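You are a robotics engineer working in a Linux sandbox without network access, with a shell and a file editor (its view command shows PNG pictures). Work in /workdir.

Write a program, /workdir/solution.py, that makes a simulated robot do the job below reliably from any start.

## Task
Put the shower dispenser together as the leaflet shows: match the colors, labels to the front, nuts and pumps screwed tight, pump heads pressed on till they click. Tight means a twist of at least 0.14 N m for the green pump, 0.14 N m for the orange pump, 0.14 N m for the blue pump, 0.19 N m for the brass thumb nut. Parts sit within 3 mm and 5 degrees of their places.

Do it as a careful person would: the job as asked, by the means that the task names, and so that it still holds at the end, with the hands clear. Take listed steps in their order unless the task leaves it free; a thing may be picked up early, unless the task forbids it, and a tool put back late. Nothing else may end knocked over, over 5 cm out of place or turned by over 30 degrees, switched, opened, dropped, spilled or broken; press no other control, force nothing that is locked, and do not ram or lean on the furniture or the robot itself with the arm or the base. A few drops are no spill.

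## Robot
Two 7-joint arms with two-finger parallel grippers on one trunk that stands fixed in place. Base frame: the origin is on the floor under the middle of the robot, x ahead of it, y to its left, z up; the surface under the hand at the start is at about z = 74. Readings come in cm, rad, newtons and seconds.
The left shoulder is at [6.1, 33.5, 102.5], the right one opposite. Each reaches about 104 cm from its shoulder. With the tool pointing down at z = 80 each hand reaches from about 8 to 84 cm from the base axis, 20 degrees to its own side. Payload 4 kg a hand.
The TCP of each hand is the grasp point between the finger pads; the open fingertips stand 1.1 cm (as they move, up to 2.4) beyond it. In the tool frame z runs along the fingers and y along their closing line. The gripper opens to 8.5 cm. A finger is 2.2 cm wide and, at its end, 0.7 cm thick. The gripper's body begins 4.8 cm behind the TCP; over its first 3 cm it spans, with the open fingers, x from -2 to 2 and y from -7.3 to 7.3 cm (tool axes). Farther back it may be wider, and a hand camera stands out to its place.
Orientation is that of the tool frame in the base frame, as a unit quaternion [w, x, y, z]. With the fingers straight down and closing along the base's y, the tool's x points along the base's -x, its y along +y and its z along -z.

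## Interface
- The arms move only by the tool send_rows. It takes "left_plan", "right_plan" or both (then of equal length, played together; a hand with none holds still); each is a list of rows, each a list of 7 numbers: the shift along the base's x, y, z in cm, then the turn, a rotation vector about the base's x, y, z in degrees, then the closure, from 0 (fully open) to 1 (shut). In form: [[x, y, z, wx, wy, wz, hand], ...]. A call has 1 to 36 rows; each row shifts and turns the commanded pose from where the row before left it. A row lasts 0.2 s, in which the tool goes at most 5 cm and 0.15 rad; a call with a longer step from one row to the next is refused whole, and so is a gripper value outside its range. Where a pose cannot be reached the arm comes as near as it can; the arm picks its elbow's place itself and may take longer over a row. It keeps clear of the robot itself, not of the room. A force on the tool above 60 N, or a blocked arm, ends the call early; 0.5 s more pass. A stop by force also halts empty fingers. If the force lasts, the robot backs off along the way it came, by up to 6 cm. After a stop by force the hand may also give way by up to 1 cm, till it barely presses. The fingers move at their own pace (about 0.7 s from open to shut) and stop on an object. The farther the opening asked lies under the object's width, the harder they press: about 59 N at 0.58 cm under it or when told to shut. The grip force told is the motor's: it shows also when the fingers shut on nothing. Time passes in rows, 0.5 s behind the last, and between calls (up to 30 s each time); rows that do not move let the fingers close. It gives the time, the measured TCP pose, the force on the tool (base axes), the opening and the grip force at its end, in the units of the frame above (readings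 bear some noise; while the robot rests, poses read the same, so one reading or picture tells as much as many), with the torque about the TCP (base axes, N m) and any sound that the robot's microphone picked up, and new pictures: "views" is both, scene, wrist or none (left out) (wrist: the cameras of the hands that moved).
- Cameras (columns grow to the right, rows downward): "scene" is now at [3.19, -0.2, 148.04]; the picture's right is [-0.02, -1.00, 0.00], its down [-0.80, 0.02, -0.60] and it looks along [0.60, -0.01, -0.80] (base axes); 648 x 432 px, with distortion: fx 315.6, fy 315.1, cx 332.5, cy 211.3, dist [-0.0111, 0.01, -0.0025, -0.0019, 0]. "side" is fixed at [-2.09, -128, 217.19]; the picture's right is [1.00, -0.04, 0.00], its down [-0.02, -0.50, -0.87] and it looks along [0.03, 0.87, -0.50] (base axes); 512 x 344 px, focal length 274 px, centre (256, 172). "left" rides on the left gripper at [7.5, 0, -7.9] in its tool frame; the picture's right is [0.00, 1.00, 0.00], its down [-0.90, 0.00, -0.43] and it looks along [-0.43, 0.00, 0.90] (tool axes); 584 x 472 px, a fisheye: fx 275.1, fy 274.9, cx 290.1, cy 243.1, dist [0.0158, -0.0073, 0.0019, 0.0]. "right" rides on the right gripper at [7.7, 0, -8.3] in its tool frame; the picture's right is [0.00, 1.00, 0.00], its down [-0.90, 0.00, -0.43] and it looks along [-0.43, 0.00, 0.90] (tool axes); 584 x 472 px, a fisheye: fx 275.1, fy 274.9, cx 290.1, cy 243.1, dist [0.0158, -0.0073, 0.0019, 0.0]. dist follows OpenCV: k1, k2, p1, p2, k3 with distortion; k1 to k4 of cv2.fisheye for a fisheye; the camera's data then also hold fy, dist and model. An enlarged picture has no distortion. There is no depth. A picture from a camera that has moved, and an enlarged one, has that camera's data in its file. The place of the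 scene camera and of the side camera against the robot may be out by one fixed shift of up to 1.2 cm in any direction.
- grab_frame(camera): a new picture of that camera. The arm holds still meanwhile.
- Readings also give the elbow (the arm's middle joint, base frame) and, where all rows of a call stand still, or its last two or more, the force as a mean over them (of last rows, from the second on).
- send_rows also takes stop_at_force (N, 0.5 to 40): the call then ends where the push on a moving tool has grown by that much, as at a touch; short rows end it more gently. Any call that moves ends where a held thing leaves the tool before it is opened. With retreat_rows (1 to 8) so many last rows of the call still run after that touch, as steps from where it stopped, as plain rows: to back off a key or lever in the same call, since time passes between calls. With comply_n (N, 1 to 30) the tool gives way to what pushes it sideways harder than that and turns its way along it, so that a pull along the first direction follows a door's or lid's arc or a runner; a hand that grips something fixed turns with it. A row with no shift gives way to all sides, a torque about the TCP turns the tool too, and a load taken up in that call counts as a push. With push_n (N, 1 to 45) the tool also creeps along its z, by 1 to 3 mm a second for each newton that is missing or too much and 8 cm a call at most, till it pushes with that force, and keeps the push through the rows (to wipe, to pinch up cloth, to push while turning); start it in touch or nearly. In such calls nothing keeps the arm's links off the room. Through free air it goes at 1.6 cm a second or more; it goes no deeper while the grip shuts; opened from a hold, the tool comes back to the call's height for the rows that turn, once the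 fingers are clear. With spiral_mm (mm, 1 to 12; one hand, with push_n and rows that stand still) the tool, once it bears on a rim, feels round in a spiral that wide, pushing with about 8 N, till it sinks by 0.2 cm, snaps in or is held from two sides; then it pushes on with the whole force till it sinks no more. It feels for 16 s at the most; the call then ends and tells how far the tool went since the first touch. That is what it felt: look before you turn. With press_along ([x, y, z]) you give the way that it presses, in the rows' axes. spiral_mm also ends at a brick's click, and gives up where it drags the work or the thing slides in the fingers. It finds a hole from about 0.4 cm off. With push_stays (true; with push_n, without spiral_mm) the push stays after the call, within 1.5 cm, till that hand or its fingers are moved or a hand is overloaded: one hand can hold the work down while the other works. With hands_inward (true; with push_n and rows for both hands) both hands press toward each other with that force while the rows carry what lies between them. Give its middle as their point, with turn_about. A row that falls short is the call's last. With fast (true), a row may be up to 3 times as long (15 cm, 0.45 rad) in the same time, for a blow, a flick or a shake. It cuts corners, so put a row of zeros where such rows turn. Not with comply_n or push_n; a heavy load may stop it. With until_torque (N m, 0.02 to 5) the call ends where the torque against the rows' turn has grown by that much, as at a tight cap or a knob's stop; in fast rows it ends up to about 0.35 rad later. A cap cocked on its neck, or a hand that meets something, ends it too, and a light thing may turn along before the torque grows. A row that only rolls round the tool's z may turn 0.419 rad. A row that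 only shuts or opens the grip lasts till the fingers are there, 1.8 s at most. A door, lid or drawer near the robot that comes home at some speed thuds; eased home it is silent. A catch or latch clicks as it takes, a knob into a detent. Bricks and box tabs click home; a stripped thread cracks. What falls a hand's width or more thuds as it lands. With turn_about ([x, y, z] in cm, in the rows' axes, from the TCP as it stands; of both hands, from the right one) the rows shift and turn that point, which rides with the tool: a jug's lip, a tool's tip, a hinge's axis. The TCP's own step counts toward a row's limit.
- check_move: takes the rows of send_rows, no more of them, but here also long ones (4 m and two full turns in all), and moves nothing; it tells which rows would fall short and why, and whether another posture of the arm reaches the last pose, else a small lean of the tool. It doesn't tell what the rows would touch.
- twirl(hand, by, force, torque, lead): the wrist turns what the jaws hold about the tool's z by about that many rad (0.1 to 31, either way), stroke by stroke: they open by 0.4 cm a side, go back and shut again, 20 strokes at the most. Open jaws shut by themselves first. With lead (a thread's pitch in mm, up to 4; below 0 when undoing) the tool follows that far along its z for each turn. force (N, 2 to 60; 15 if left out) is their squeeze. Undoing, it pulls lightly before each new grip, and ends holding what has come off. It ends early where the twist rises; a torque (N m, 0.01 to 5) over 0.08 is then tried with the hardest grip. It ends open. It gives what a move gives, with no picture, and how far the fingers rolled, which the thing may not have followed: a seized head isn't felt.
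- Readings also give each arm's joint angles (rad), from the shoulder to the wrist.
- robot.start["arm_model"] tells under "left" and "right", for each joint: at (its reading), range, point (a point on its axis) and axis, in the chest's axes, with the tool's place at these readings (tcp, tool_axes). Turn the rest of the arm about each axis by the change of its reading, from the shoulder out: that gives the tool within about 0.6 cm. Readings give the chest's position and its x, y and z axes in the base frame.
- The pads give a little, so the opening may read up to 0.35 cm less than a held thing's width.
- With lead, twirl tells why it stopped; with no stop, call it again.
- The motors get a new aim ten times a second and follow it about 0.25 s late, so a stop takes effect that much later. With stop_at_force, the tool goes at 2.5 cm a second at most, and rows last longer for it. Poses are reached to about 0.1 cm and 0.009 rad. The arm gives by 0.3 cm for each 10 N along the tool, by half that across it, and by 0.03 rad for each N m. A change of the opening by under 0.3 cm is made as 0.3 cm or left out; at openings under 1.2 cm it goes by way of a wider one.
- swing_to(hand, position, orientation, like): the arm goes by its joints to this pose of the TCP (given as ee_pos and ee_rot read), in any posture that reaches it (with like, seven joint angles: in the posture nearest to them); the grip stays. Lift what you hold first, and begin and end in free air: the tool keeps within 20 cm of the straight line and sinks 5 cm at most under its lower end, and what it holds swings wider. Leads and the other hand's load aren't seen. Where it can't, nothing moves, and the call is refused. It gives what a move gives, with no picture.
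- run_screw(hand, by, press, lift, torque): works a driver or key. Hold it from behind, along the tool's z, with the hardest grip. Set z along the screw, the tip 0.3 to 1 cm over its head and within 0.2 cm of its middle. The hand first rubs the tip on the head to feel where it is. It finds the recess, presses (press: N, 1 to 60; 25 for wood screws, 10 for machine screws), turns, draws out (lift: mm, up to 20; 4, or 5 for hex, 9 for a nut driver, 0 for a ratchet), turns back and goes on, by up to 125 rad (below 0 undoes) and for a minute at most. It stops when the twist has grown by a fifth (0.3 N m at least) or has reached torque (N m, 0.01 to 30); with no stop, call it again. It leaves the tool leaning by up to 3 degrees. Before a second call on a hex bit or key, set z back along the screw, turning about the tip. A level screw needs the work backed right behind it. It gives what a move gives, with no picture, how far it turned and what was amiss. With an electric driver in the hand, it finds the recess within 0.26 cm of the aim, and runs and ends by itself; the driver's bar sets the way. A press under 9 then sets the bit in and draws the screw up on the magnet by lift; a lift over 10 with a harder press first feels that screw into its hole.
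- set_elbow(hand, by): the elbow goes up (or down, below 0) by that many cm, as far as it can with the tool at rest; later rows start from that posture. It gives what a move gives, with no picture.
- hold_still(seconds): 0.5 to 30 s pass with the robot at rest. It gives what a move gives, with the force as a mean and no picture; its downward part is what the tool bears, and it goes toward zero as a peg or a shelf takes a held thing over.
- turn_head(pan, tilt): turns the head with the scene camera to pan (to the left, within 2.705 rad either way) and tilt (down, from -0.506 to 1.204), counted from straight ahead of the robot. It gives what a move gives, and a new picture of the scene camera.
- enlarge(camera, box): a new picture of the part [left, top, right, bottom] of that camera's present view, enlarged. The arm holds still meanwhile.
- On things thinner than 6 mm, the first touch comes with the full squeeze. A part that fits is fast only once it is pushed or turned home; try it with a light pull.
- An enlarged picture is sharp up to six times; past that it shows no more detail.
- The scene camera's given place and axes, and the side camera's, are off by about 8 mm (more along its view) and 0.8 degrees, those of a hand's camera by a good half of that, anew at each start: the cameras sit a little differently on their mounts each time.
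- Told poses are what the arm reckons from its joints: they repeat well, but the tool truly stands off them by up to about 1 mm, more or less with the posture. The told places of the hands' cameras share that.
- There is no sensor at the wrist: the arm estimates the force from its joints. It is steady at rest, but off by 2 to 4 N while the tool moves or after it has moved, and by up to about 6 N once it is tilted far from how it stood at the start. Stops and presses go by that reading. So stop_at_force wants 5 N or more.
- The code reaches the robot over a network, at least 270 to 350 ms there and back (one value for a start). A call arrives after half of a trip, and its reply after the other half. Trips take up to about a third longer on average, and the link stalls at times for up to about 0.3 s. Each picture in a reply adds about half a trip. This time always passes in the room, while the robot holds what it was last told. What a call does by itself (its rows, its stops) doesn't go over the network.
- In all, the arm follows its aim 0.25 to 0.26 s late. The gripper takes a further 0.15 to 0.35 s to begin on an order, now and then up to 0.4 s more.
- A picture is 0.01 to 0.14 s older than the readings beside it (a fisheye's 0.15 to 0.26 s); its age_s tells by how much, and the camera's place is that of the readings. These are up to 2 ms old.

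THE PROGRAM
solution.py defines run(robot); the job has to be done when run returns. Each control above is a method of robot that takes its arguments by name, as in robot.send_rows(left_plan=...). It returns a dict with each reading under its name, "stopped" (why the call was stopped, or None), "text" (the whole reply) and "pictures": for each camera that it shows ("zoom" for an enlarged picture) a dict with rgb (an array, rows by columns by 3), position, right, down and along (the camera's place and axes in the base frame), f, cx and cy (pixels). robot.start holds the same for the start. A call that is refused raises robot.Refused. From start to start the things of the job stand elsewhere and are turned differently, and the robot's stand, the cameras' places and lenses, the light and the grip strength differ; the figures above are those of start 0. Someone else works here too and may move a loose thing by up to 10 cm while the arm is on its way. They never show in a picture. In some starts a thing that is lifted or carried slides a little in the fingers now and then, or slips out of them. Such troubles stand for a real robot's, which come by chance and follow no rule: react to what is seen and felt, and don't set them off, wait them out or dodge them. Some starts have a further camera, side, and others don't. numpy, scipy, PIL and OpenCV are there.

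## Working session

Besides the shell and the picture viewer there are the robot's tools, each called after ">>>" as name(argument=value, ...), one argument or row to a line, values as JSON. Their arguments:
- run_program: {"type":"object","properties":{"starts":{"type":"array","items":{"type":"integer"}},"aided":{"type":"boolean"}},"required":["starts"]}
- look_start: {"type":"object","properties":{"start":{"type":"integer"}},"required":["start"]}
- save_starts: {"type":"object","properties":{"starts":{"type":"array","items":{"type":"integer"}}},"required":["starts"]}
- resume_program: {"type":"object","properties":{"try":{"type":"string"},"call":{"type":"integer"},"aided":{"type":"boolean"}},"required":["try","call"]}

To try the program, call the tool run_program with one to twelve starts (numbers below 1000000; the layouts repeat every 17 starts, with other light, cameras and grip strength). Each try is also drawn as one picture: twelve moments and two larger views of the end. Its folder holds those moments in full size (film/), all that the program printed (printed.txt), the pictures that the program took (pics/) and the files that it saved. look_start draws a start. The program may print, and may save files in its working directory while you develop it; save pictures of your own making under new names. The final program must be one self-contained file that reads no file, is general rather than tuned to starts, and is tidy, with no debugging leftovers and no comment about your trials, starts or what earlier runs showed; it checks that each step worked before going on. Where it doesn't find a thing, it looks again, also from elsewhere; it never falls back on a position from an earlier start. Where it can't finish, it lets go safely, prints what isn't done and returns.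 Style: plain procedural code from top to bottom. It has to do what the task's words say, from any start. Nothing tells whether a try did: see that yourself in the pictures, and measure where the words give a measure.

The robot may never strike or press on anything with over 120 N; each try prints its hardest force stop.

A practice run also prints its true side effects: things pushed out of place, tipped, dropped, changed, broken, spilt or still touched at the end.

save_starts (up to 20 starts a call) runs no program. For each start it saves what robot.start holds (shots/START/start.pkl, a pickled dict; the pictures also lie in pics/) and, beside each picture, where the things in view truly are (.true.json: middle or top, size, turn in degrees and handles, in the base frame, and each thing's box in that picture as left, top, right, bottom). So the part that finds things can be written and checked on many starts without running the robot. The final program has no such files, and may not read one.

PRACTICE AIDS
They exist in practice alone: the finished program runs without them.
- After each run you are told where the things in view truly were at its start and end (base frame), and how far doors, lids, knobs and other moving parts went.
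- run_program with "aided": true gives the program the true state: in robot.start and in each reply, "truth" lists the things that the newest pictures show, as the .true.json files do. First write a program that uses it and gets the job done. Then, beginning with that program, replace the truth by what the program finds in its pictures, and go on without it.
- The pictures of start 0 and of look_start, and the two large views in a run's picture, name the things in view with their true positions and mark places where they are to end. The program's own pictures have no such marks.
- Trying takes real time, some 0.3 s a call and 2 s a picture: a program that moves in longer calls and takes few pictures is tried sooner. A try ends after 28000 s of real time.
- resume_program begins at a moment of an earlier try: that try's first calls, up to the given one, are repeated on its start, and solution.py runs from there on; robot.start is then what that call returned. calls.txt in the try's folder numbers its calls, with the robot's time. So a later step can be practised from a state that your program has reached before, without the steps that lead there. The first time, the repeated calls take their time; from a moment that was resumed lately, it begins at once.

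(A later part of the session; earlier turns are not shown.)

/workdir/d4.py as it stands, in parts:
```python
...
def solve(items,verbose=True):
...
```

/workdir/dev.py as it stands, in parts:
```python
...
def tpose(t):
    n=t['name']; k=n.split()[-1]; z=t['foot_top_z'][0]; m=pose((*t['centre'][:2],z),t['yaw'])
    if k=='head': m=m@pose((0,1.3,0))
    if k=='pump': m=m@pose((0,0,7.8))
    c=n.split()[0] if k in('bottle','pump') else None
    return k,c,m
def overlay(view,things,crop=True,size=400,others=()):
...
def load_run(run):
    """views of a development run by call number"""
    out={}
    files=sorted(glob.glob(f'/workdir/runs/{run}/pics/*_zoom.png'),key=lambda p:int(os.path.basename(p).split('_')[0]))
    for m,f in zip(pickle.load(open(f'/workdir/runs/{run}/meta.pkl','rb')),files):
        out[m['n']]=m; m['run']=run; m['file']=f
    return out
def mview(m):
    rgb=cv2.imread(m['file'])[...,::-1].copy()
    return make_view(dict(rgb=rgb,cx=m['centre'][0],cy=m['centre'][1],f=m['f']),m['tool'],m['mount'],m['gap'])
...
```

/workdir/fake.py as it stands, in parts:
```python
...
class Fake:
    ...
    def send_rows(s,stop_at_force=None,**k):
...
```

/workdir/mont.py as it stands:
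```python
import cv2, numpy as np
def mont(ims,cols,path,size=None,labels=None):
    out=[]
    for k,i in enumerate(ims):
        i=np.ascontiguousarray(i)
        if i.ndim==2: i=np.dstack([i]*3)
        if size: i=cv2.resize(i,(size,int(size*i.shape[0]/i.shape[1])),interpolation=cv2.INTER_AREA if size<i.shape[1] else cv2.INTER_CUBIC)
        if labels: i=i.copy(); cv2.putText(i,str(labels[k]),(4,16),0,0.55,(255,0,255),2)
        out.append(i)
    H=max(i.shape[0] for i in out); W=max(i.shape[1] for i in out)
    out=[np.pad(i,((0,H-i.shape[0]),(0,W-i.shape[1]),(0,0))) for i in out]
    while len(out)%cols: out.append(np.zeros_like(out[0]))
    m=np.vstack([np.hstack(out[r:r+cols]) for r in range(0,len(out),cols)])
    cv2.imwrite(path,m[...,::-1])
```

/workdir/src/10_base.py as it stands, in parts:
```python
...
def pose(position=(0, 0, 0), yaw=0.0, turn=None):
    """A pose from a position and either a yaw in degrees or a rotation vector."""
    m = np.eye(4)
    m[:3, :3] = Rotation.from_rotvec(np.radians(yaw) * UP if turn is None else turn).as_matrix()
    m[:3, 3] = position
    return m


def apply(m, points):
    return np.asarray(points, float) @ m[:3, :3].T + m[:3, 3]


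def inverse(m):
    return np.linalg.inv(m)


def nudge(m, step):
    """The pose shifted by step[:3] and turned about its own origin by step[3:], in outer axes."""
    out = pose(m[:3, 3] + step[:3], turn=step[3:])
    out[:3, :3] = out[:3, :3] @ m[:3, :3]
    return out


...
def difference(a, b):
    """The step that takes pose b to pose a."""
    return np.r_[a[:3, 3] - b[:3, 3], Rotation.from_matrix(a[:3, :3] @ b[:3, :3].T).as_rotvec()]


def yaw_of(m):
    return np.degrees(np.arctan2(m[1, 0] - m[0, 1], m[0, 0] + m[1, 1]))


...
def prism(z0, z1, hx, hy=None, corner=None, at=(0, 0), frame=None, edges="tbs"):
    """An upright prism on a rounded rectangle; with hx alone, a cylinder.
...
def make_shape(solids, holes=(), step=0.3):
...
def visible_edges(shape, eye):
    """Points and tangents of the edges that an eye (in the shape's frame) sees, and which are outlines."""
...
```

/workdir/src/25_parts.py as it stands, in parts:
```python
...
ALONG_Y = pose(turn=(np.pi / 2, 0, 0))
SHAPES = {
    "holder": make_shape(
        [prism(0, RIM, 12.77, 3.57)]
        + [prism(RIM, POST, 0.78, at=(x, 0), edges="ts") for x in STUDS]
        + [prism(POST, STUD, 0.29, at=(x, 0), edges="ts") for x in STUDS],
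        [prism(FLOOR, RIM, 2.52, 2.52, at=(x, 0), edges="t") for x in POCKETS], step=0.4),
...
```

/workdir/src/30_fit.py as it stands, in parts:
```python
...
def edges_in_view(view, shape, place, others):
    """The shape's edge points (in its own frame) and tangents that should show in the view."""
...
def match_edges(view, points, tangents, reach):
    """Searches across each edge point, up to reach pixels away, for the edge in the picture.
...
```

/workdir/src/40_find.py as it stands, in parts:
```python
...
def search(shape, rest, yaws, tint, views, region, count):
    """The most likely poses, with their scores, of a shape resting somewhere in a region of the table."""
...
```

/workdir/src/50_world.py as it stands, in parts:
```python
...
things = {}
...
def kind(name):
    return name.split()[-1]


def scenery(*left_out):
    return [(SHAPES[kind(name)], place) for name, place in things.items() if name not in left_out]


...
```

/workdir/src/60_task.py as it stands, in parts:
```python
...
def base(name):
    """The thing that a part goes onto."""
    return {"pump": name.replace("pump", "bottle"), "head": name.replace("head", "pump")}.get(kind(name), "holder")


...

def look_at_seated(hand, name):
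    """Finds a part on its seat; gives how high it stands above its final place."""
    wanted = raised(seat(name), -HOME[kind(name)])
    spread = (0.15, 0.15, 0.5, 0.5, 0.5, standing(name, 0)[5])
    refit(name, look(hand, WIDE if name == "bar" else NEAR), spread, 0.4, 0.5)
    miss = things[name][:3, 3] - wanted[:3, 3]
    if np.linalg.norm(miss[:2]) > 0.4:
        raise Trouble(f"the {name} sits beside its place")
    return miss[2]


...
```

```bash
cd /workdir; python3 - <<'EOF'
exec(open('/workdir/dev.py').read())
ims=[];lab=[]
R=load_run('012_start17'); R2=load_run('012_start25')
for m in [R[172]]+[m for m in R2.values() if m['tag']=='set_down' and 'head' in m['job']][:1]+[m for m in R.values() if m['tag']=='set_down' and 'pump' in m['job']][1:2]+[m for m in R2.values() if m['tag']=='set_down' and 'pump' in m['job']][1:2]:
    v=mview(m); L=m['load']; things.clear(); things.update(m['things']); nm=L['name']; things[nm]=m['tool']@L['inside']
    T=[(SHAPES[kind(nm)],things[nm])]
    if 'head' in nm: T.append((SHAPES['pump'],things[base(nm)]))
    ims.append(overlay(v,T,size=600,others=scenery(nm) if 'pump' in nm else [])); lab.append(m['n'])
mont(ims,2,'pics/a1.png',labels=lab)
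EOF
```

```text
(no output)
```

View /workdir/pics/a1.png

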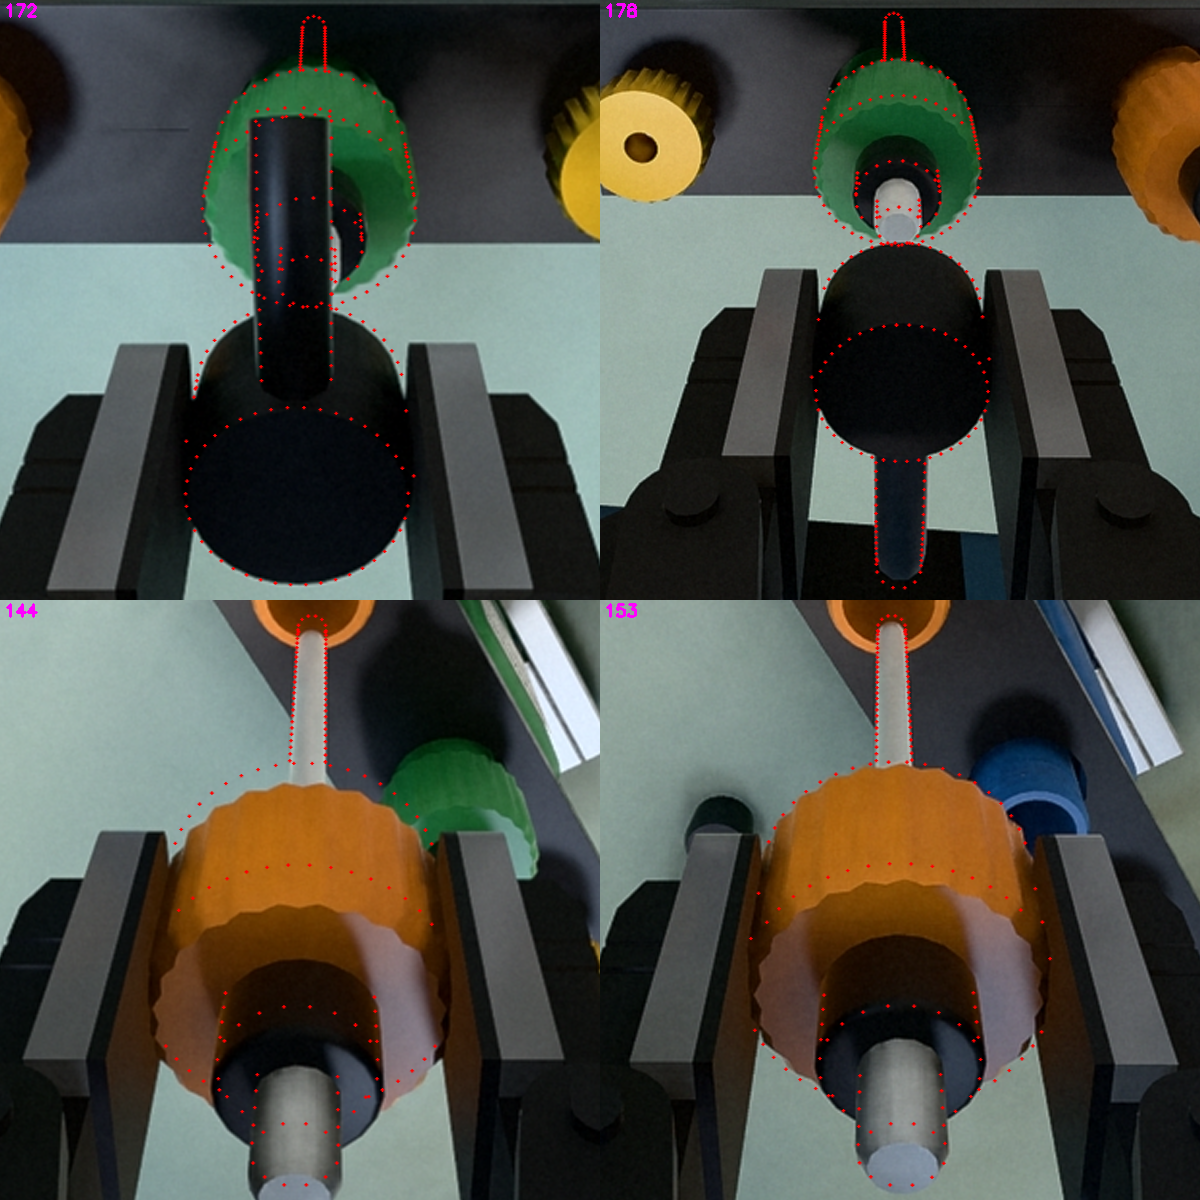

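```bash
cd /workdir; cat > m8.py <<'EOF'
exec(open('/workdir/dev.py').read())
import sys
K=sys.argv[1]
def mk_pump(x):
    zb,R,zc,R1,z1,r2,z2,r3,z3,r4,z4,rt,zt=x
    return make_shape([prism(zb,zc,R,edges='rbs'),prism(zc,z1,R1,edges='t'),prism(z1,z2,r2),prism(z2,z3,r3,edges='rbs'),prism(z3,z4,r4,edges='t'),
      prism(-1.55,0,0.55,edges='s'),prism(zt,-1.55,rt,edges='bs')],step=0.2)
def mk_head(x):
    zb,R,zt,R1,z1,rs,zs,L,ang,l2=x
    return make_shape([prism(zb,zt,R,edges='rbs'),prism(zt,z1,R1,edges='t'),
      prism(0.9,L,rs,at=(0,zs),frame=ALONG_Y,edges='s'),prism(0,l2,rs,frame=pose((0,0.05-L,zs),turn=(np.pi/2+ang,0,0)),edges='ts')],step=0.15)
def mk_nut(x):
    zb,R,zt,R1,z1,rh=x
    return make_shape([prism(0,zb,0.68,edges=''),prism(zb,zt,R,edges='rbs'),prism(zt,z1,R1,edges='t')],[prism(0,z1,rh,edges='t')],step=0.15)
mk,x={'pump':(mk_pump,[0.02,1.56,1.85,1.45,2.0,0.75,3.0,0.37,3.95,0.29,4.1,0.25,-7.8]),'head':(mk_head,[0.15,1.16,1.7,1.07,1.8,0.33,1.43,2.6,0.23,1.2]),'nut':(mk_nut,[0.37,1.27,1.4,1.2,1.5,0.32])}[K]
x=np.array(x); x0=x.copy(); D=[]
for run in sys.argv[2:]:
    for n,m in load_run(run).items():
        job=m['job']
        if m['tag'] not in('take','look_at_seated','set_down'): continue
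        held=m['tag']=='set_down' and kind(job)==K
        nm=job if kind(job)==K else base(job) if m['tag']=='set_down' and kind(base(job))==K else None
        if not nm: continue
        th=dict(m['things'])
        if m['load']: th[job]=m['tool']@m['load']['inside']
        p=th[nm]; C=[(np.linalg.norm(tpose(t)[2][:3,3]-p[:3,3]),i) for i,t in enumerate(m['truth']) if tpose(t)[0]==K]
        if not C or min(C)[0]>0.8: continue
        t=m['truth'][min(C)[1]]
        if t['tilt']>1: continue
        T=tpose(t)[2]; p=pose(T[:3,3],yaw_of(T) if K=='head' else 0)
        exact=m['tag']=='take' and not held
        D.append(dict(v=mview(m),p=p,p0=p.copy(),oth=[(SHAPES[kind(k)],q) for k,q in th.items() if k!=nm and np.linalg.norm(q[:2,3]-p[:2,3])<14 and k!='leaflet'],m=m,
          sig=np.array([.07,.07,.04 if exact else .06,*np.radians([.3 if exact else .6]*2+[1 if K=='head' else .01])]),held=held))
print(len(D),'views')
for it,reach in enumerate((7,6,5,4,3,3,2.5,2.5)):
    sh=mk(x); per=[mk(x+0.002*e) for e in np.eye(len(x))]; H=np.eye(len(x))/0.15**2; g=(x0-x)/0.15**2; keepers=[]; shares=[]
    for d in D:
        v,p=d['v'],d['p']; P,T=edges_in_view(v,sh,p,d['oth'])
        if len(P)<10: keepers.append(None); continue
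        W=apply(p,P); o,s,shift=match_edges(v,W,T@p[:3,:3].T,reach); A=np.c_[shift,np.cross(W-p[:3,3],shift)]
        eye=apply(inverse(p),v['camera'][:3,3]); B=[]
        for s2 in per:
            Q=visible_edges(s2,eye)[0]; dist,i=cKDTree(Q).query(P); B.append(np.sum((Q[i]-P)@p[:3,:3].T*shift,1)/0.002*(dist<0.012))
        B=np.array(B).T; w=s**2/(s**2+36)/(1+(o/(reach/3))**2)/2.0**2
        Haa=A.T*w@A+np.diag(1/d['sig']**2); ga=A.T*w@o+difference(d['p0'],p)/d['sig']**2; Hab=A.T*w@B
        H+=B.T*w@B-Hab.T@np.linalg.solve(Haa,Hab); g+=B.T*w@o-Hab.T@np.linalg.solve(Haa,ga); keepers.append((Haa,ga,Hab)); shares.append(np.mean((s>2.5)&(abs(o)<1.3)))
    dx=np.linalg.solve(H,g); x+=dx
    for d,k in zip(D,keepers):
        if k: d['p']=nudge(d['p'],np.linalg.solve(k[0],k[1]-k[2]@dx))
    print(it,x.round(3).tolist(),np.mean(shares).round(3))
print('sd',np.sqrt(np.diag(np.linalg.inv(H))).round(3))
for tag in ('take','set_down','look_at_seated'):
  for held in (0,1):
    E=[np.r_[(d['p'][:3,3]-d['p0'][:3,3])@d['m']['tool'][:3,:3]] for d in D if d['m']['tag']==tag and d['held']==held]
    if E: print(tag,held,len(E),np.mean(E,0).round(3),np.std(E,0).round(3))
sel=[d for d in D if d['held']][:3]+[d for d in D if not d['held']][::max(1,len(D)//5)][:3]
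mont([overlay(d['v'],[(mk(x),d['p'])],others=d['oth'],size=420) for d in sel],3,f'/workdir/pics/a_{K}.png')
EOF
R="012_start17 012_start18 012_start25"; (python3 m8.py pump $R > o1.txt 2>&1 & python3 m8.py head $R > o2.txt 2>&1; python3 m8.py nut $R | tail -6; wait); tail -n 8 o1.txt o2.txt; python3 -c "
import cv2,numpy as np
cv2.imwrite('pics/a1.png',np.vstack([cv2.imread('pics/a_pump.png'),cv2.imread('pics/a_head.png')])[::1])"
```

```text
6 [0.379, 1.243, 1.482, 1.207, 1.536, 0.33] 0.899
7 [0.38, 1.243, 1.482, 1.207, 1.536, 0.33] 0.903
sd [0.034 0.005 0.029 0.004 0.028 0.004]
take 0 6 [ 0.006 -0.015  0.001] [0.028 0.04  0.006]
set_down 1 6 [-0.011 -0.011 -0.014] [0.028 0.041 0.011]
look_at_seated 0 6 [0.008 0.003 0.009] [0.011 0.049 0.011]
==> o1.txt <==
6 [0.106, 1.593, 1.776, 1.428, 2.049, 0.788, 3.004, 0.397, 3.958, 0.298, 4.148, 0.256, -7.619] 0.925
7 [0.107, 1.593, 1.776, 1.428, 2.049, 0.789, 3.0, 0.397, 3.958, 0.298, 4.148, 0.256, -7.621] 0.922
sd [0.026 0.003 0.022 0.003 0.021 0.002 0.021 0.003 0.023 0.004 0.02  0.003
 0.066]
take 0 9 [-0.021 -0.015  0.005] [0.028 0.042 0.008]
set_down 0 12 [-0.001 -0.005  0.006] [0.037 0.028 0.017]
set_down 1 8 [ 0.013 -0.017 -0.009] [0.021 0.025 0.018]
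look_at_seated 0 9 [ 0.    -0.013 -0.02 ] [0.033 0.044 0.012]

==> o2.txt <==
4 [0.141, 1.127, 1.702, 1.048, 1.849, 0.344, 1.468, 2.656, 0.333, 1.09] 0.884
5 [0.151, 1.125, 1.716, 1.045, 1.863, 0.344, 1.481, 2.654, 0.335, 1.087] 0.882
6 [0.146, 1.123, 1.72, 1.045, 1.863, 0.343, 1.484, 2.646, 0.334, 1.095] 0.885
7 [0.143, 1.122, 1.722, 1.045, 1.863, 0.343, 1.484, 2.645, 0.334, 1.096] 0.885
sd [0.028 0.004 0.024 0.003 0.023 0.002 0.041 0.085 0.023 0.089]
take 0 12 [-0.006  0.02   0.   ] [0.043 0.026 0.01 ]
set_down 1 11 [ 0.001 -0.015 -0.003] [0.036 0.028 0.039]
look_at_seated 0 4 [-0.024 -0.022 -0.018] [0.019 0.029 0.01 ]
```

View /workdir/pics/a1.png

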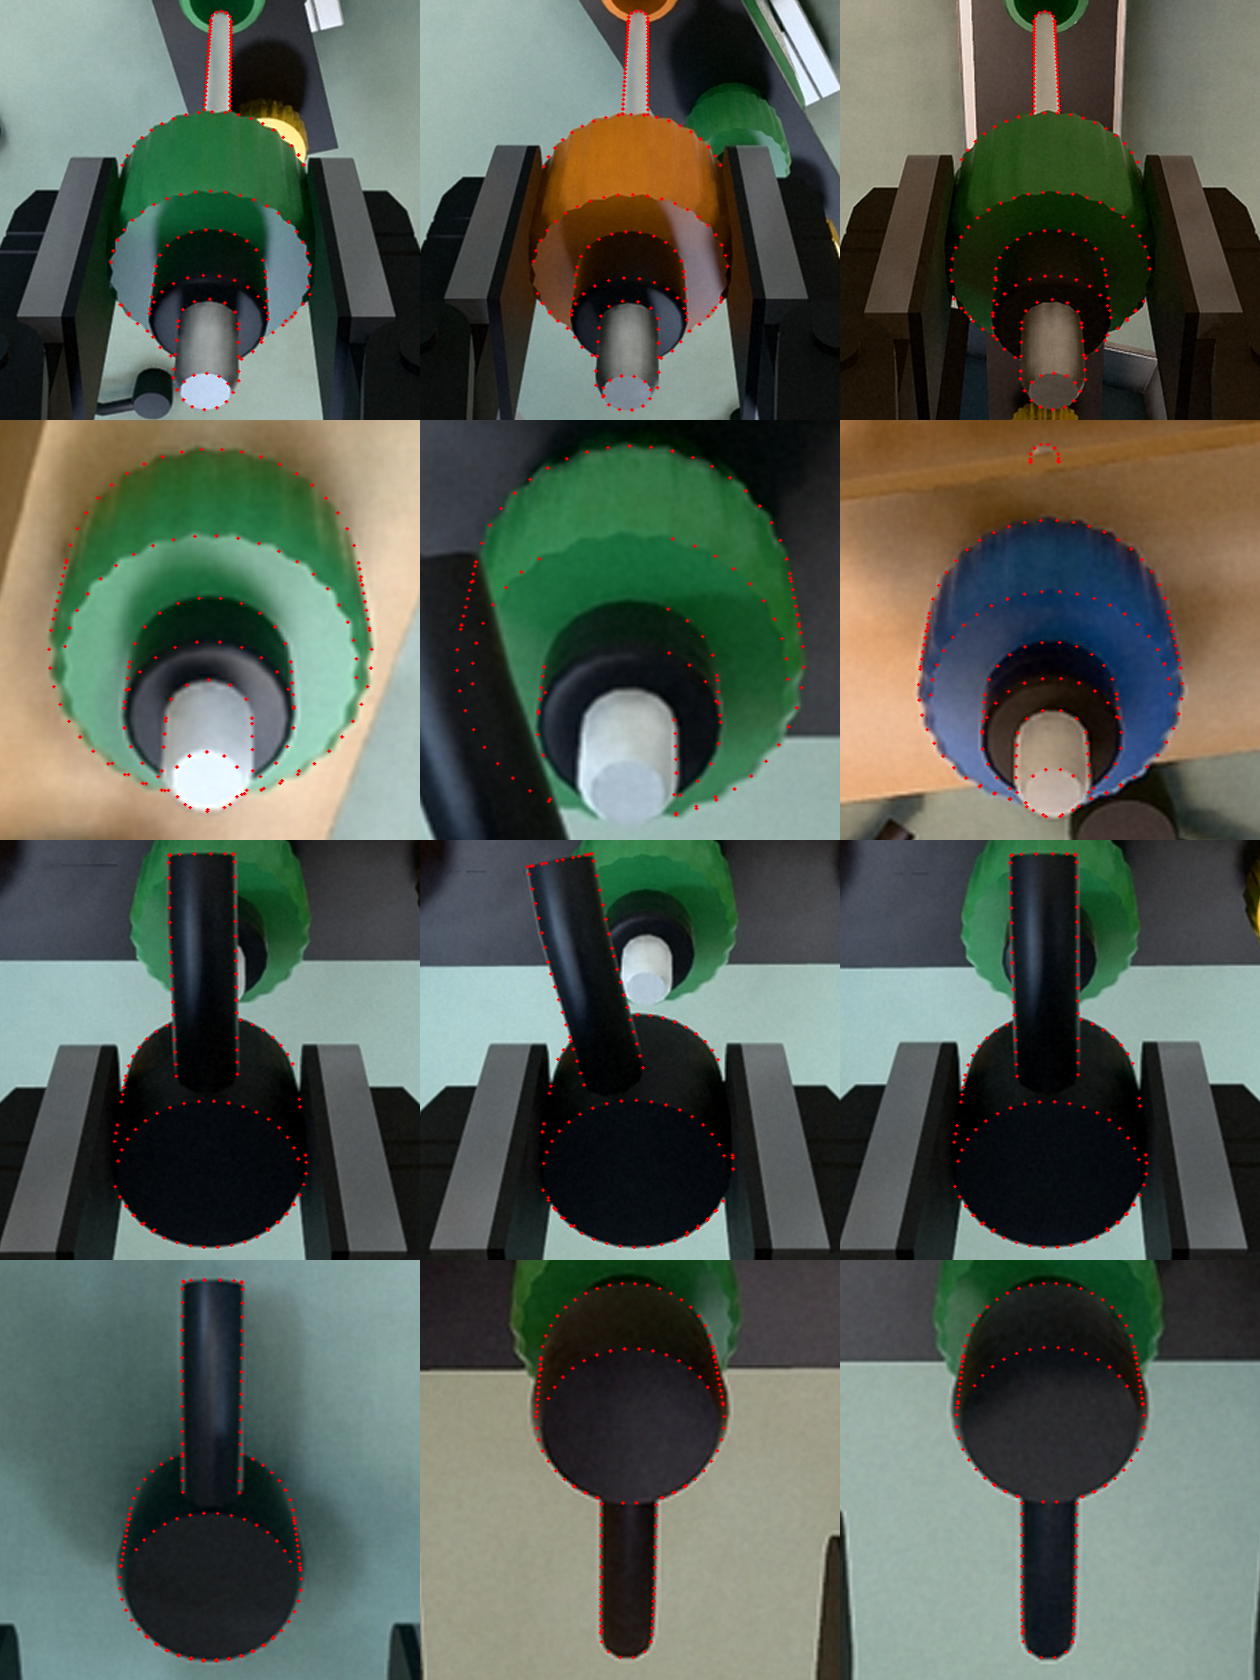

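```bash
cd /workdir/runs; f(){ grep -v SURVEY $1/log.txt | sed -n '/INSTALL green head/,$p' | awk '/^LOAD|^FIT set_down|^DOWN|^TROUBLE|^FIT look/{print; on=/FIT set_down|DOWN/; next} on&&/send_rows/{print}' | python3 -c "
import sys,re
out=[]
for l in sys.stdin:
    m=re.search(r'(\d+) send_rows.*sum.: \[(.*?)\].* p \[(.*?)\].*lean (\S+) F \[(.*?)\].*gap (\S+)',l)
    if m:
        s=eval(m[2]);p=eval(m[3]);F=eval(m[5])
        if abs(s[2])<3: print(f'  {m[1]} dz{s[2]} p{p} F{F}'.replace(', ',','),'STOP'*('STOP' in l),'SNAP'*('snap' in l),'OPEN'*(float(m[6])>3))
    elif l.startswith(('LOAD','FIT')): print(l.split('share')[0],l.split('err')[1].strip().replace(', ',','))
    else: print(l.strip())
"; }; f 012_start25 | head -75
```

```text
LOAD green head  [-0.21,-0.0,-0.19] yaw -0.4 lean 0.7/0
FIT set_down green pump  [0.04,0.06,0.03] yaw -0.0 lean 0.2/0
  179 dz-1.88 p(61.05,4.03,94.9) F(-0.5,-0.3,1.8)   
  180 dz-1.81 p(61.07,4.13,94.15) F(-0.3,0.6,1.0) STOP  
DOWN green head [0.01, 0.05, 0.16]
  181 dz-0.5 p(61.06,4.13,94.15) F(-0.1,-0.1,6.3)   
  182 dz-0.6 p(61.09,4.14,94.15) F(-2.5,-0.4,13.9)   
  183 dz-0.6 p(61.18,4.16,94.05) F(-1.2,0.0,19.4)   
  184 dz-0.6 p(61.31,4.19,93.27) F(0.3,-0.4,15.8)   
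  185 dz-0.6 p(61.36,4.22,93.24) F(-1.0,-1.6,23.2)   
  186 dz-0.6 p(61.41,4.26,93.25) F(-2.3,-3.2,30.7)   
  187 dz-0.6 p(61.45,4.27,93.2) F(-2.5,-3.3,38.9)   
  188 dz-0.5 p(61.47,4.27,92.57) F(-3.0,-2.2,36.2)   
  189 dz-0.6 p(61.52,4.3,91.83) F(-1.4,-1.0,34.0)   
  190 dz-0.6 p(61.56,4.28,91.72) F(-1.9,-3.1,39.8)   
TROUBLE the green head did not click
LOAD green head  [-0.23,0.0,-0.17] yaw 0.4 lean 0.4/0
FIT set_down green pump  [-0.01,0.01,0.03] yaw -0.0 lean 0.2/0
  220 dz-1.9 p(61.01,4.1,94.77) F(-1.1,1.4,1.0)   
  221 dz-1.71 p(61.02,4.15,93.74) F(-0.6,-0.6,1.1) STOP  
DOWN green head [0.02, 0.02, -0.22]
  222 dz-0.5 p(61.06,4.15,93.73) F(-1.5,-1.2,6.0)   
  223 dz-0.6 p(61.05,4.18,93.57) F(-0.9,-0.4,11.4)   
  224 dz-0.6 p(61.09,4.21,93.45) F(-2.1,-1.5,17.4)   
  225 dz-0.6 p(61.11,4.23,93.02) F(-4.4,-3.1,17.5)  SNAP 
  226 dz1.58 p(61.01,4.08,93.07) F(-0.8,-0.6,1.2)   
  227 dz0.0 p(61.02,4.1,93.08) F(-0.8,-0.7,0.9)   OPEN
FIT look_at_seated green head  [0.02,0.03,0.08] yaw 0.4 lean 0.1/1
LOAD orange head  [0.13,-0.02,-0.14] yaw -0.3 lean 0.1/0
FIT set_down orange pump  [-0.04,0.05,0.02] yaw -0.0 lean 0.1/0
  240 dz-1.94 p(61.13,-2.08,94.82) F(-0.2,1.2,1.5)   
  241 dz-1.71 p(61.22,-2.12,93.89) F(-1.3,1.9,1.6) STOP  
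DOWN orange head [0.07, -0.05, -0.12]
  242 dz-0.48 p(61.18,-2.09,93.88) F(1.1,2.3,6.9)   
  243 dz-0.6 p(61.29,-2.11,93.74) F(-1.1,0.6,11.9)   
  244 dz-0.6 p(61.32,-2.14,93.6) F(-1.5,0.4,17.1)   
  245 dz-0.6 p(61.32,-2.18,93.55) F(-1.8,1.9,23.7)   
  246 dz-0.6 p(61.35,-2.18,92.99) F(-0.9,2.8,24.9)  SNAP 
  247 dz1.98 p(61.18,-2.1,93.04) F(1.4,1.0,1.6)   
  248 dz0.0 p(61.16,-2.04,93.0) F(-0.8,1.4,-1.5)   OPEN
FIT look_at_seated orange head  [0.11,-0.05,-0.1] yaw 0.2 lean 0.1/0
LOAD blue head  [-0.24,0.02,-0.18] yaw -0.1 lean 0.9/0
FIT set_down blue pump  [0.03,0.1,0.14] yaw -0.0 lean 0.7/0
  261 dz-1.98 p(61.73,-8.43,94.99) F(-0.5,0.6,1.4)   
  262 dz-1.68 p(61.74,-8.3,93.89) F(-1.8,-0.6,6.8)   
TROUBLE the blue head found nothing to rest on
LOAD blue head  [-0.07,0.06,0.22] yaw -0.2 lean 8.1/0
FIT set_down blue pump  [0.08,0.03,0.14] yaw -0.0 lean 0.7/0
  293 dz-2.35 p(61.46,-8.32,94.66) F(-1.0,0.0,0.8)   
  294 dz-1.69 p(61.46,-8.37,93.82) F(-2.2,-1.1,0.2) STOP  
DOWN blue head [0.04, 0.0, -0.05]
  295 dz-0.53 p(61.44,-8.3,93.77) F(-2.2,-1.3,5.1)   
  296 dz-0.6 p(61.51,-8.31,93.73) F(-2.9,-1.3,13.0)   
  297 dz-0.6 p(61.59,-8.27,93.67) F(-3.6,-1.7,19.7)   
  298 dz-0.6 p(61.62,-8.24,93.57) F(-6.0,-2.9,26.6)   
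  299 dz-0.6 p(61.74,-8.23,93.08) F(-3.9,-2.4,28.0)  SNAP 
  300 dz2.19 p(61.38,-8.38,93.13) F(0.6,0.3,0.6)   
  301 dz0.0 p(61.4,-8.38,93.16) F(0.0,-0.6,1.2)   OPEN
FIT look_at_seated blue head  [-0.09,0.05,-0.0] yaw 0.5 lean 0.2/1
```

```bash
cd /workdir/runs; grep -v SURVEY 012_start18/log.txt | grep -B4 "TROUBLE the orange head slipped" | sed 's/, /,/g; s/send_rows//; s/ j \[[^]]*\]//' | cut -c1-220;  grep -v SURVEY 012_start30/log.txt | grep -B6 "TROUBLE the orange bottle slipped" | sed 's/, /,/g; s/send_rows//; s/ j \[[^]]*\]//' | cut -c1-220; cd ..; python3 - <<'EOF'
exec(open('/workdir/dev.py').read())
R=load_run('012_start30'); ms=[m for m in R.values() if m['tag']=='survey'][6:12]
print([t for m in ms for t in m['truth'] if 'orange cond' in t['name']][:1])
R2=load_run('010_start18'); ms2=[m for m in R2.values() if m['tag']=='survey'][12:15]
print([t for m in ms2 for t in m['truth'] if 'green sh' in t['name']][:1])
mont([mview(m)['rgb'] for m in [ms[1],ms[3],ms[4]]+ms2],3,'pics/a1.png',size=420)
EOF
```

```text
  49  l {'stop_at_force': 10,'n': 3,'sum': [-0.0,-0.01,-1.42,0.04,0.1,0.04]} t 156.0 real 5 p [54.93,16.71,91.15] yaw 138.1 lean 0.1 F [-0.9,-0.1,2.6] Tz 0.19 gap 6.63 0.0   
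  look 50 take
FIT take orange bottle share [0.93] moved [0.02,0.01,-0.0] err [0.04,0.03,-0.01] yaw 0.7 lean 0.0/0
  51  l {'stop_at_force': 8,'n': 7,'sum': [0.01,0.02,-8.02,0.04,0.09,-1.32]} t 160.8 real 11 p [54.92,16.76,83.07] yaw 136.8 lean 0.1 F [-0.1,0.4,2.0] Tz 0.13 gap 6.63 0.0   
  52  l {'n': 1,'sum': [0.0,0.0,0.0,0.0,0.0,0.0]} t 162.9 real 7 p [54.93,16.76,83.12] yaw 136.8 lean 0.2 F [-0.1,0.6,2.1] Tz 0.13 gap 4.8 53.4   
  53  l {'n': 13,'sum': [-0.11,-25.16,15.85,-0.04,0.14,-49.48]} t 165.6 real 12 p [54.88,2.18,98.99] yaw 108.1 lean 0.2 F [-0.6,-0.6,-0.2] Tz 0.12 gap 0.0 30.3  STOP stopped in row 9 (left hand): the held thing left the 
TROUBLE the orange bottle slipped out of the left hand
[{'name': 'orange conditioner bottle', 'centre': [43.7, 2.6, 77.3], 'size': [4.8, 4.8, 13.2], 'yaw': -25.0, 'tilt': 90, 'foot_top_z': [74.9, 79.7]}]
[{'name': 'green shampoo bottle', 'centre': [75.7, 23.1, 76.4], 'size': [4.8, 4.8, 13.2], 'yaw': -140.0, 'tilt': 90, 'foot_top_z': [74.0, 78.8]}]
```

View /workdir/pics/a1.png

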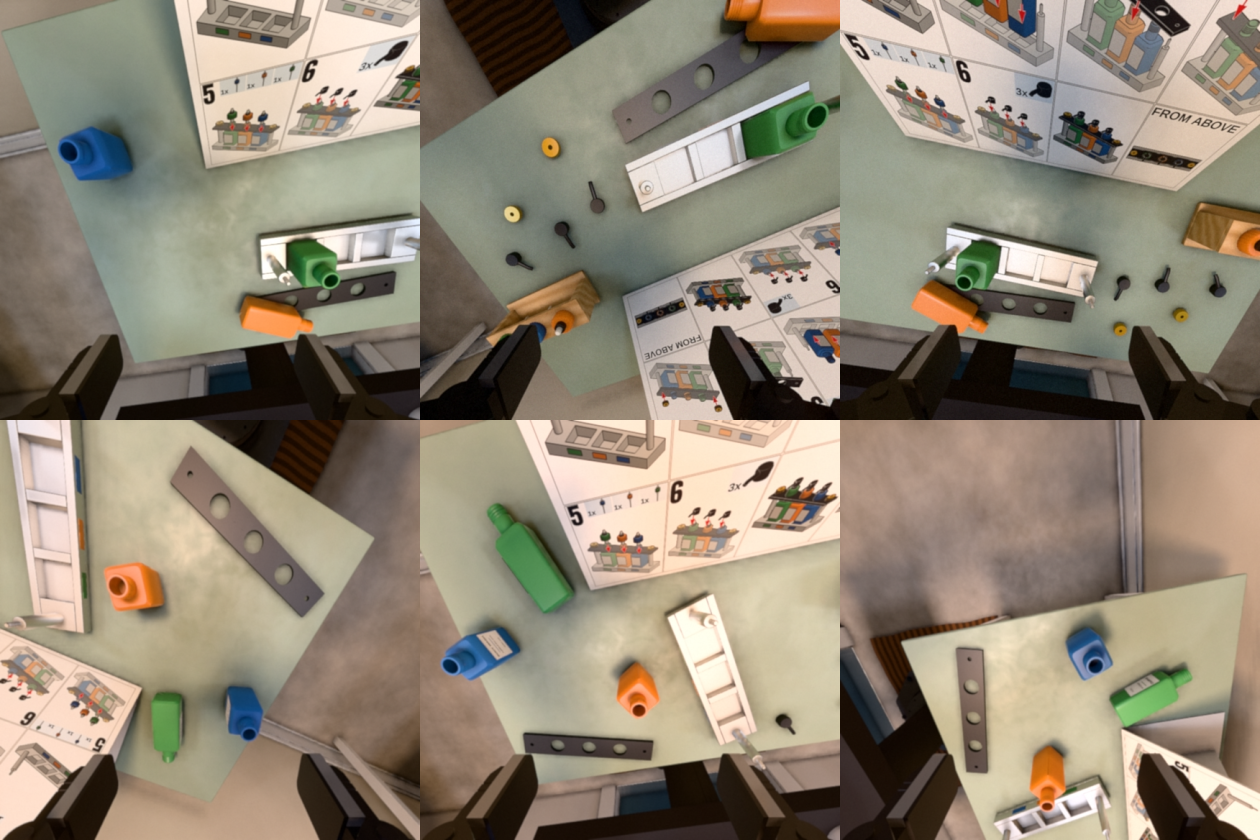

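```bash
cd /workdir/runs; grep -v SURVEY 012_start18/log.txt | sed -n '/TROUBLE the orange head did not click/,$p' | head -5 | sed 's/, /,/g; s/send_rows//; s/ j \[[^]]*\]//' | cut -c1-240;  grep -v SURVEY 012_start18/log.txt | grep -B9 'TROUBLE the orange head did not click' | sed 's/, /,/g; s/send_rows//; s/ j \[[^]]*\]//' | cut -c1-170; for s in 17 18 25; do grep -E "^  +[0-9]+ " 012_start$s/log.txt | python3 -c "
import sys,re,numpy as np
J=np.array([eval(re.search(r' j (\[.*?\])',l)[1]) for l in sys.stdin]); print(J.min(0),J.max(0))"; grep -c SHORT 012_start$s/log.txt; grep -c "stop_at_force': 7" 012_start$s/log.txt; done; grep -h -B1 SHORT 012_start*/log.txt | sed 's/, /,/g; s/send_rows//' | cut -c1-330 | head
```

```text
TROUBLE the orange head did not click
  228  r {'n': 34,'sum': [1.91,-31.14,5.01,0.09,0.18,-222.98]} t 613.8 real 16 p [55.0,-23.11,96.66] yaw 131.6 lean 0.4 F [-0.8,0.3,-0.4] Tz 0.09 gap 0.0 41.9  STOP stopped in row 23 (right hand): the held thing left the tool; the commanded
  229  r {'n': 1,'sum': [0.0,0.0,0.0,0.0,0.0,0.0]} t 615.2 real 4 p [55.0,-23.11,96.67] yaw 131.6 lean 0.4 F [-0.7,0.5,-0.2] Tz 0.09 gap 1.39 0.1   EXTRA {'heard': 'thud'}
  230  r {'n': 4,'sum': [0.0,0.0,11.33,0.0,0.0,0.0]} t 617.6 real 6 p [55.01,-23.07,107.92] yaw 131.5 lean 0.4 F [0.4,-1.4,1.5] Tz -0.07 gap 1.39 0.0   
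  231 swing_to r {'position': [52.0,-36.0,108.0],'orientation': [0,1,0,0],'like': [0,0.4,0,1.4,0,1.34,0]} t 621.7 real 11 p [51.99,-35.97,107.97] yaw 180.0 lean 0.3 F [0.4,-0.1,-0.9] Tz 0.03 gap 1.39 0.0   
  219  r {'n': 3,'sum': [0.0,0.0,-0.6,0.0,0.0,0.0]} t 596.8 real 8 p [53.81,-1.21,93.25] yaw -73.5 lean 0.8 F [-0.5,1.2,13.0] Tz 0.11 gap 2.4 52.7   
  220  r {'n': 3,'sum': [0.0,0.0,-0.6,0.0,0.0,0.0]} t 598.3 real 8 p [53.79,-1.1,93.21] yaw -73.5 lean 1.0 F [-1.9,1.3,20.1] Tz 0.12 gap 2.4 53.2   
  221  r {'n': 3,'sum': [0.0,0.0,-0.6,0.0,0.0,0.0]} t 599.7 real 8 p [53.8,-1.01,93.2] yaw -73.4 lean 1.3 F [-3.9,0.6,28.6] Tz 0.09 gap 2.36 52.5   
  222  r {'n': 3,'sum': [0.0,0.0,-0.6,0.0,0.0,0.0]} t 601.2 real 8 p [53.78,-0.92,93.12] yaw -73.4 lean 1.5 F [-5.2,-0.8,35.9] Tz 0.13 gap 2.36 52.7   
  223  r {'n': 3,'sum': [0.0,0.0,-0.6,0.0,0.0,0.0]} t 602.6 real 8 p [53.75,-0.94,91.72] yaw -73.5 lean 1.3 F [-2.4,1.3,25.8] Tz 0.17 gap 2.24 52.3   
  224  r {'n': 3,'sum': [0.0,0.0,-0.6,0.0,0.0,0.0]} t 604.1 real 8 p [53.76,-0.9,91.7] yaw -73.4 lean 1.4 F [-4.3,0.5,34.1] Tz 0.16 gap 2.24 52.9   
  225  r {'n': 3,'sum': [0.0,0.0,-0.6,0.0,0.0,0.0]} t 605.5 real 7 p [53.76,-0.87,91.68] yaw -73.5 lean 1.5 F [-6.1,-1.0,42.8] Tz 0.16 gap 2.24 52.1   
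  226  r {'n': 3,'sum': [0.0,0.0,-0.36,0.0,0.0,0.0]} t 607.0 real 7 p [53.77,-0.84,91.68] yaw -73.6 lean 1.5 F [-7.2,-2.1,47.3] Tz 0.15 gap 2.24 53.1   
  227  r {'n': 3,'sum': [0.0,0.0,3.21,0.0,0.0,0.0]} t 608.5 real 7 p [53.64,-1.22,91.78] yaw -73.4 lean 0.7 F [0.0,2.8,1.4] Tz -0.03 gap 2.24 52.9   
TROUBLE the orange head did not click
[-0.25  0.27 -0.84  0.36 -0.22  0.41 -1.27] [0.73 1.17 0.32 2.09 0.54 1.79 2.55]
0
19
[-0.24  0.33 -0.68  0.34 -0.43  0.43 -2.76] [0.66 1.09 0.95 2.06 0.52 1.86 2.58]
0
13
[-0.56  0.21 -1.26  0.31 -0.31  0.31 -1.71] [0.71 1.28 0.34 2.25 0.51 1.82 2.49]
0
22
```

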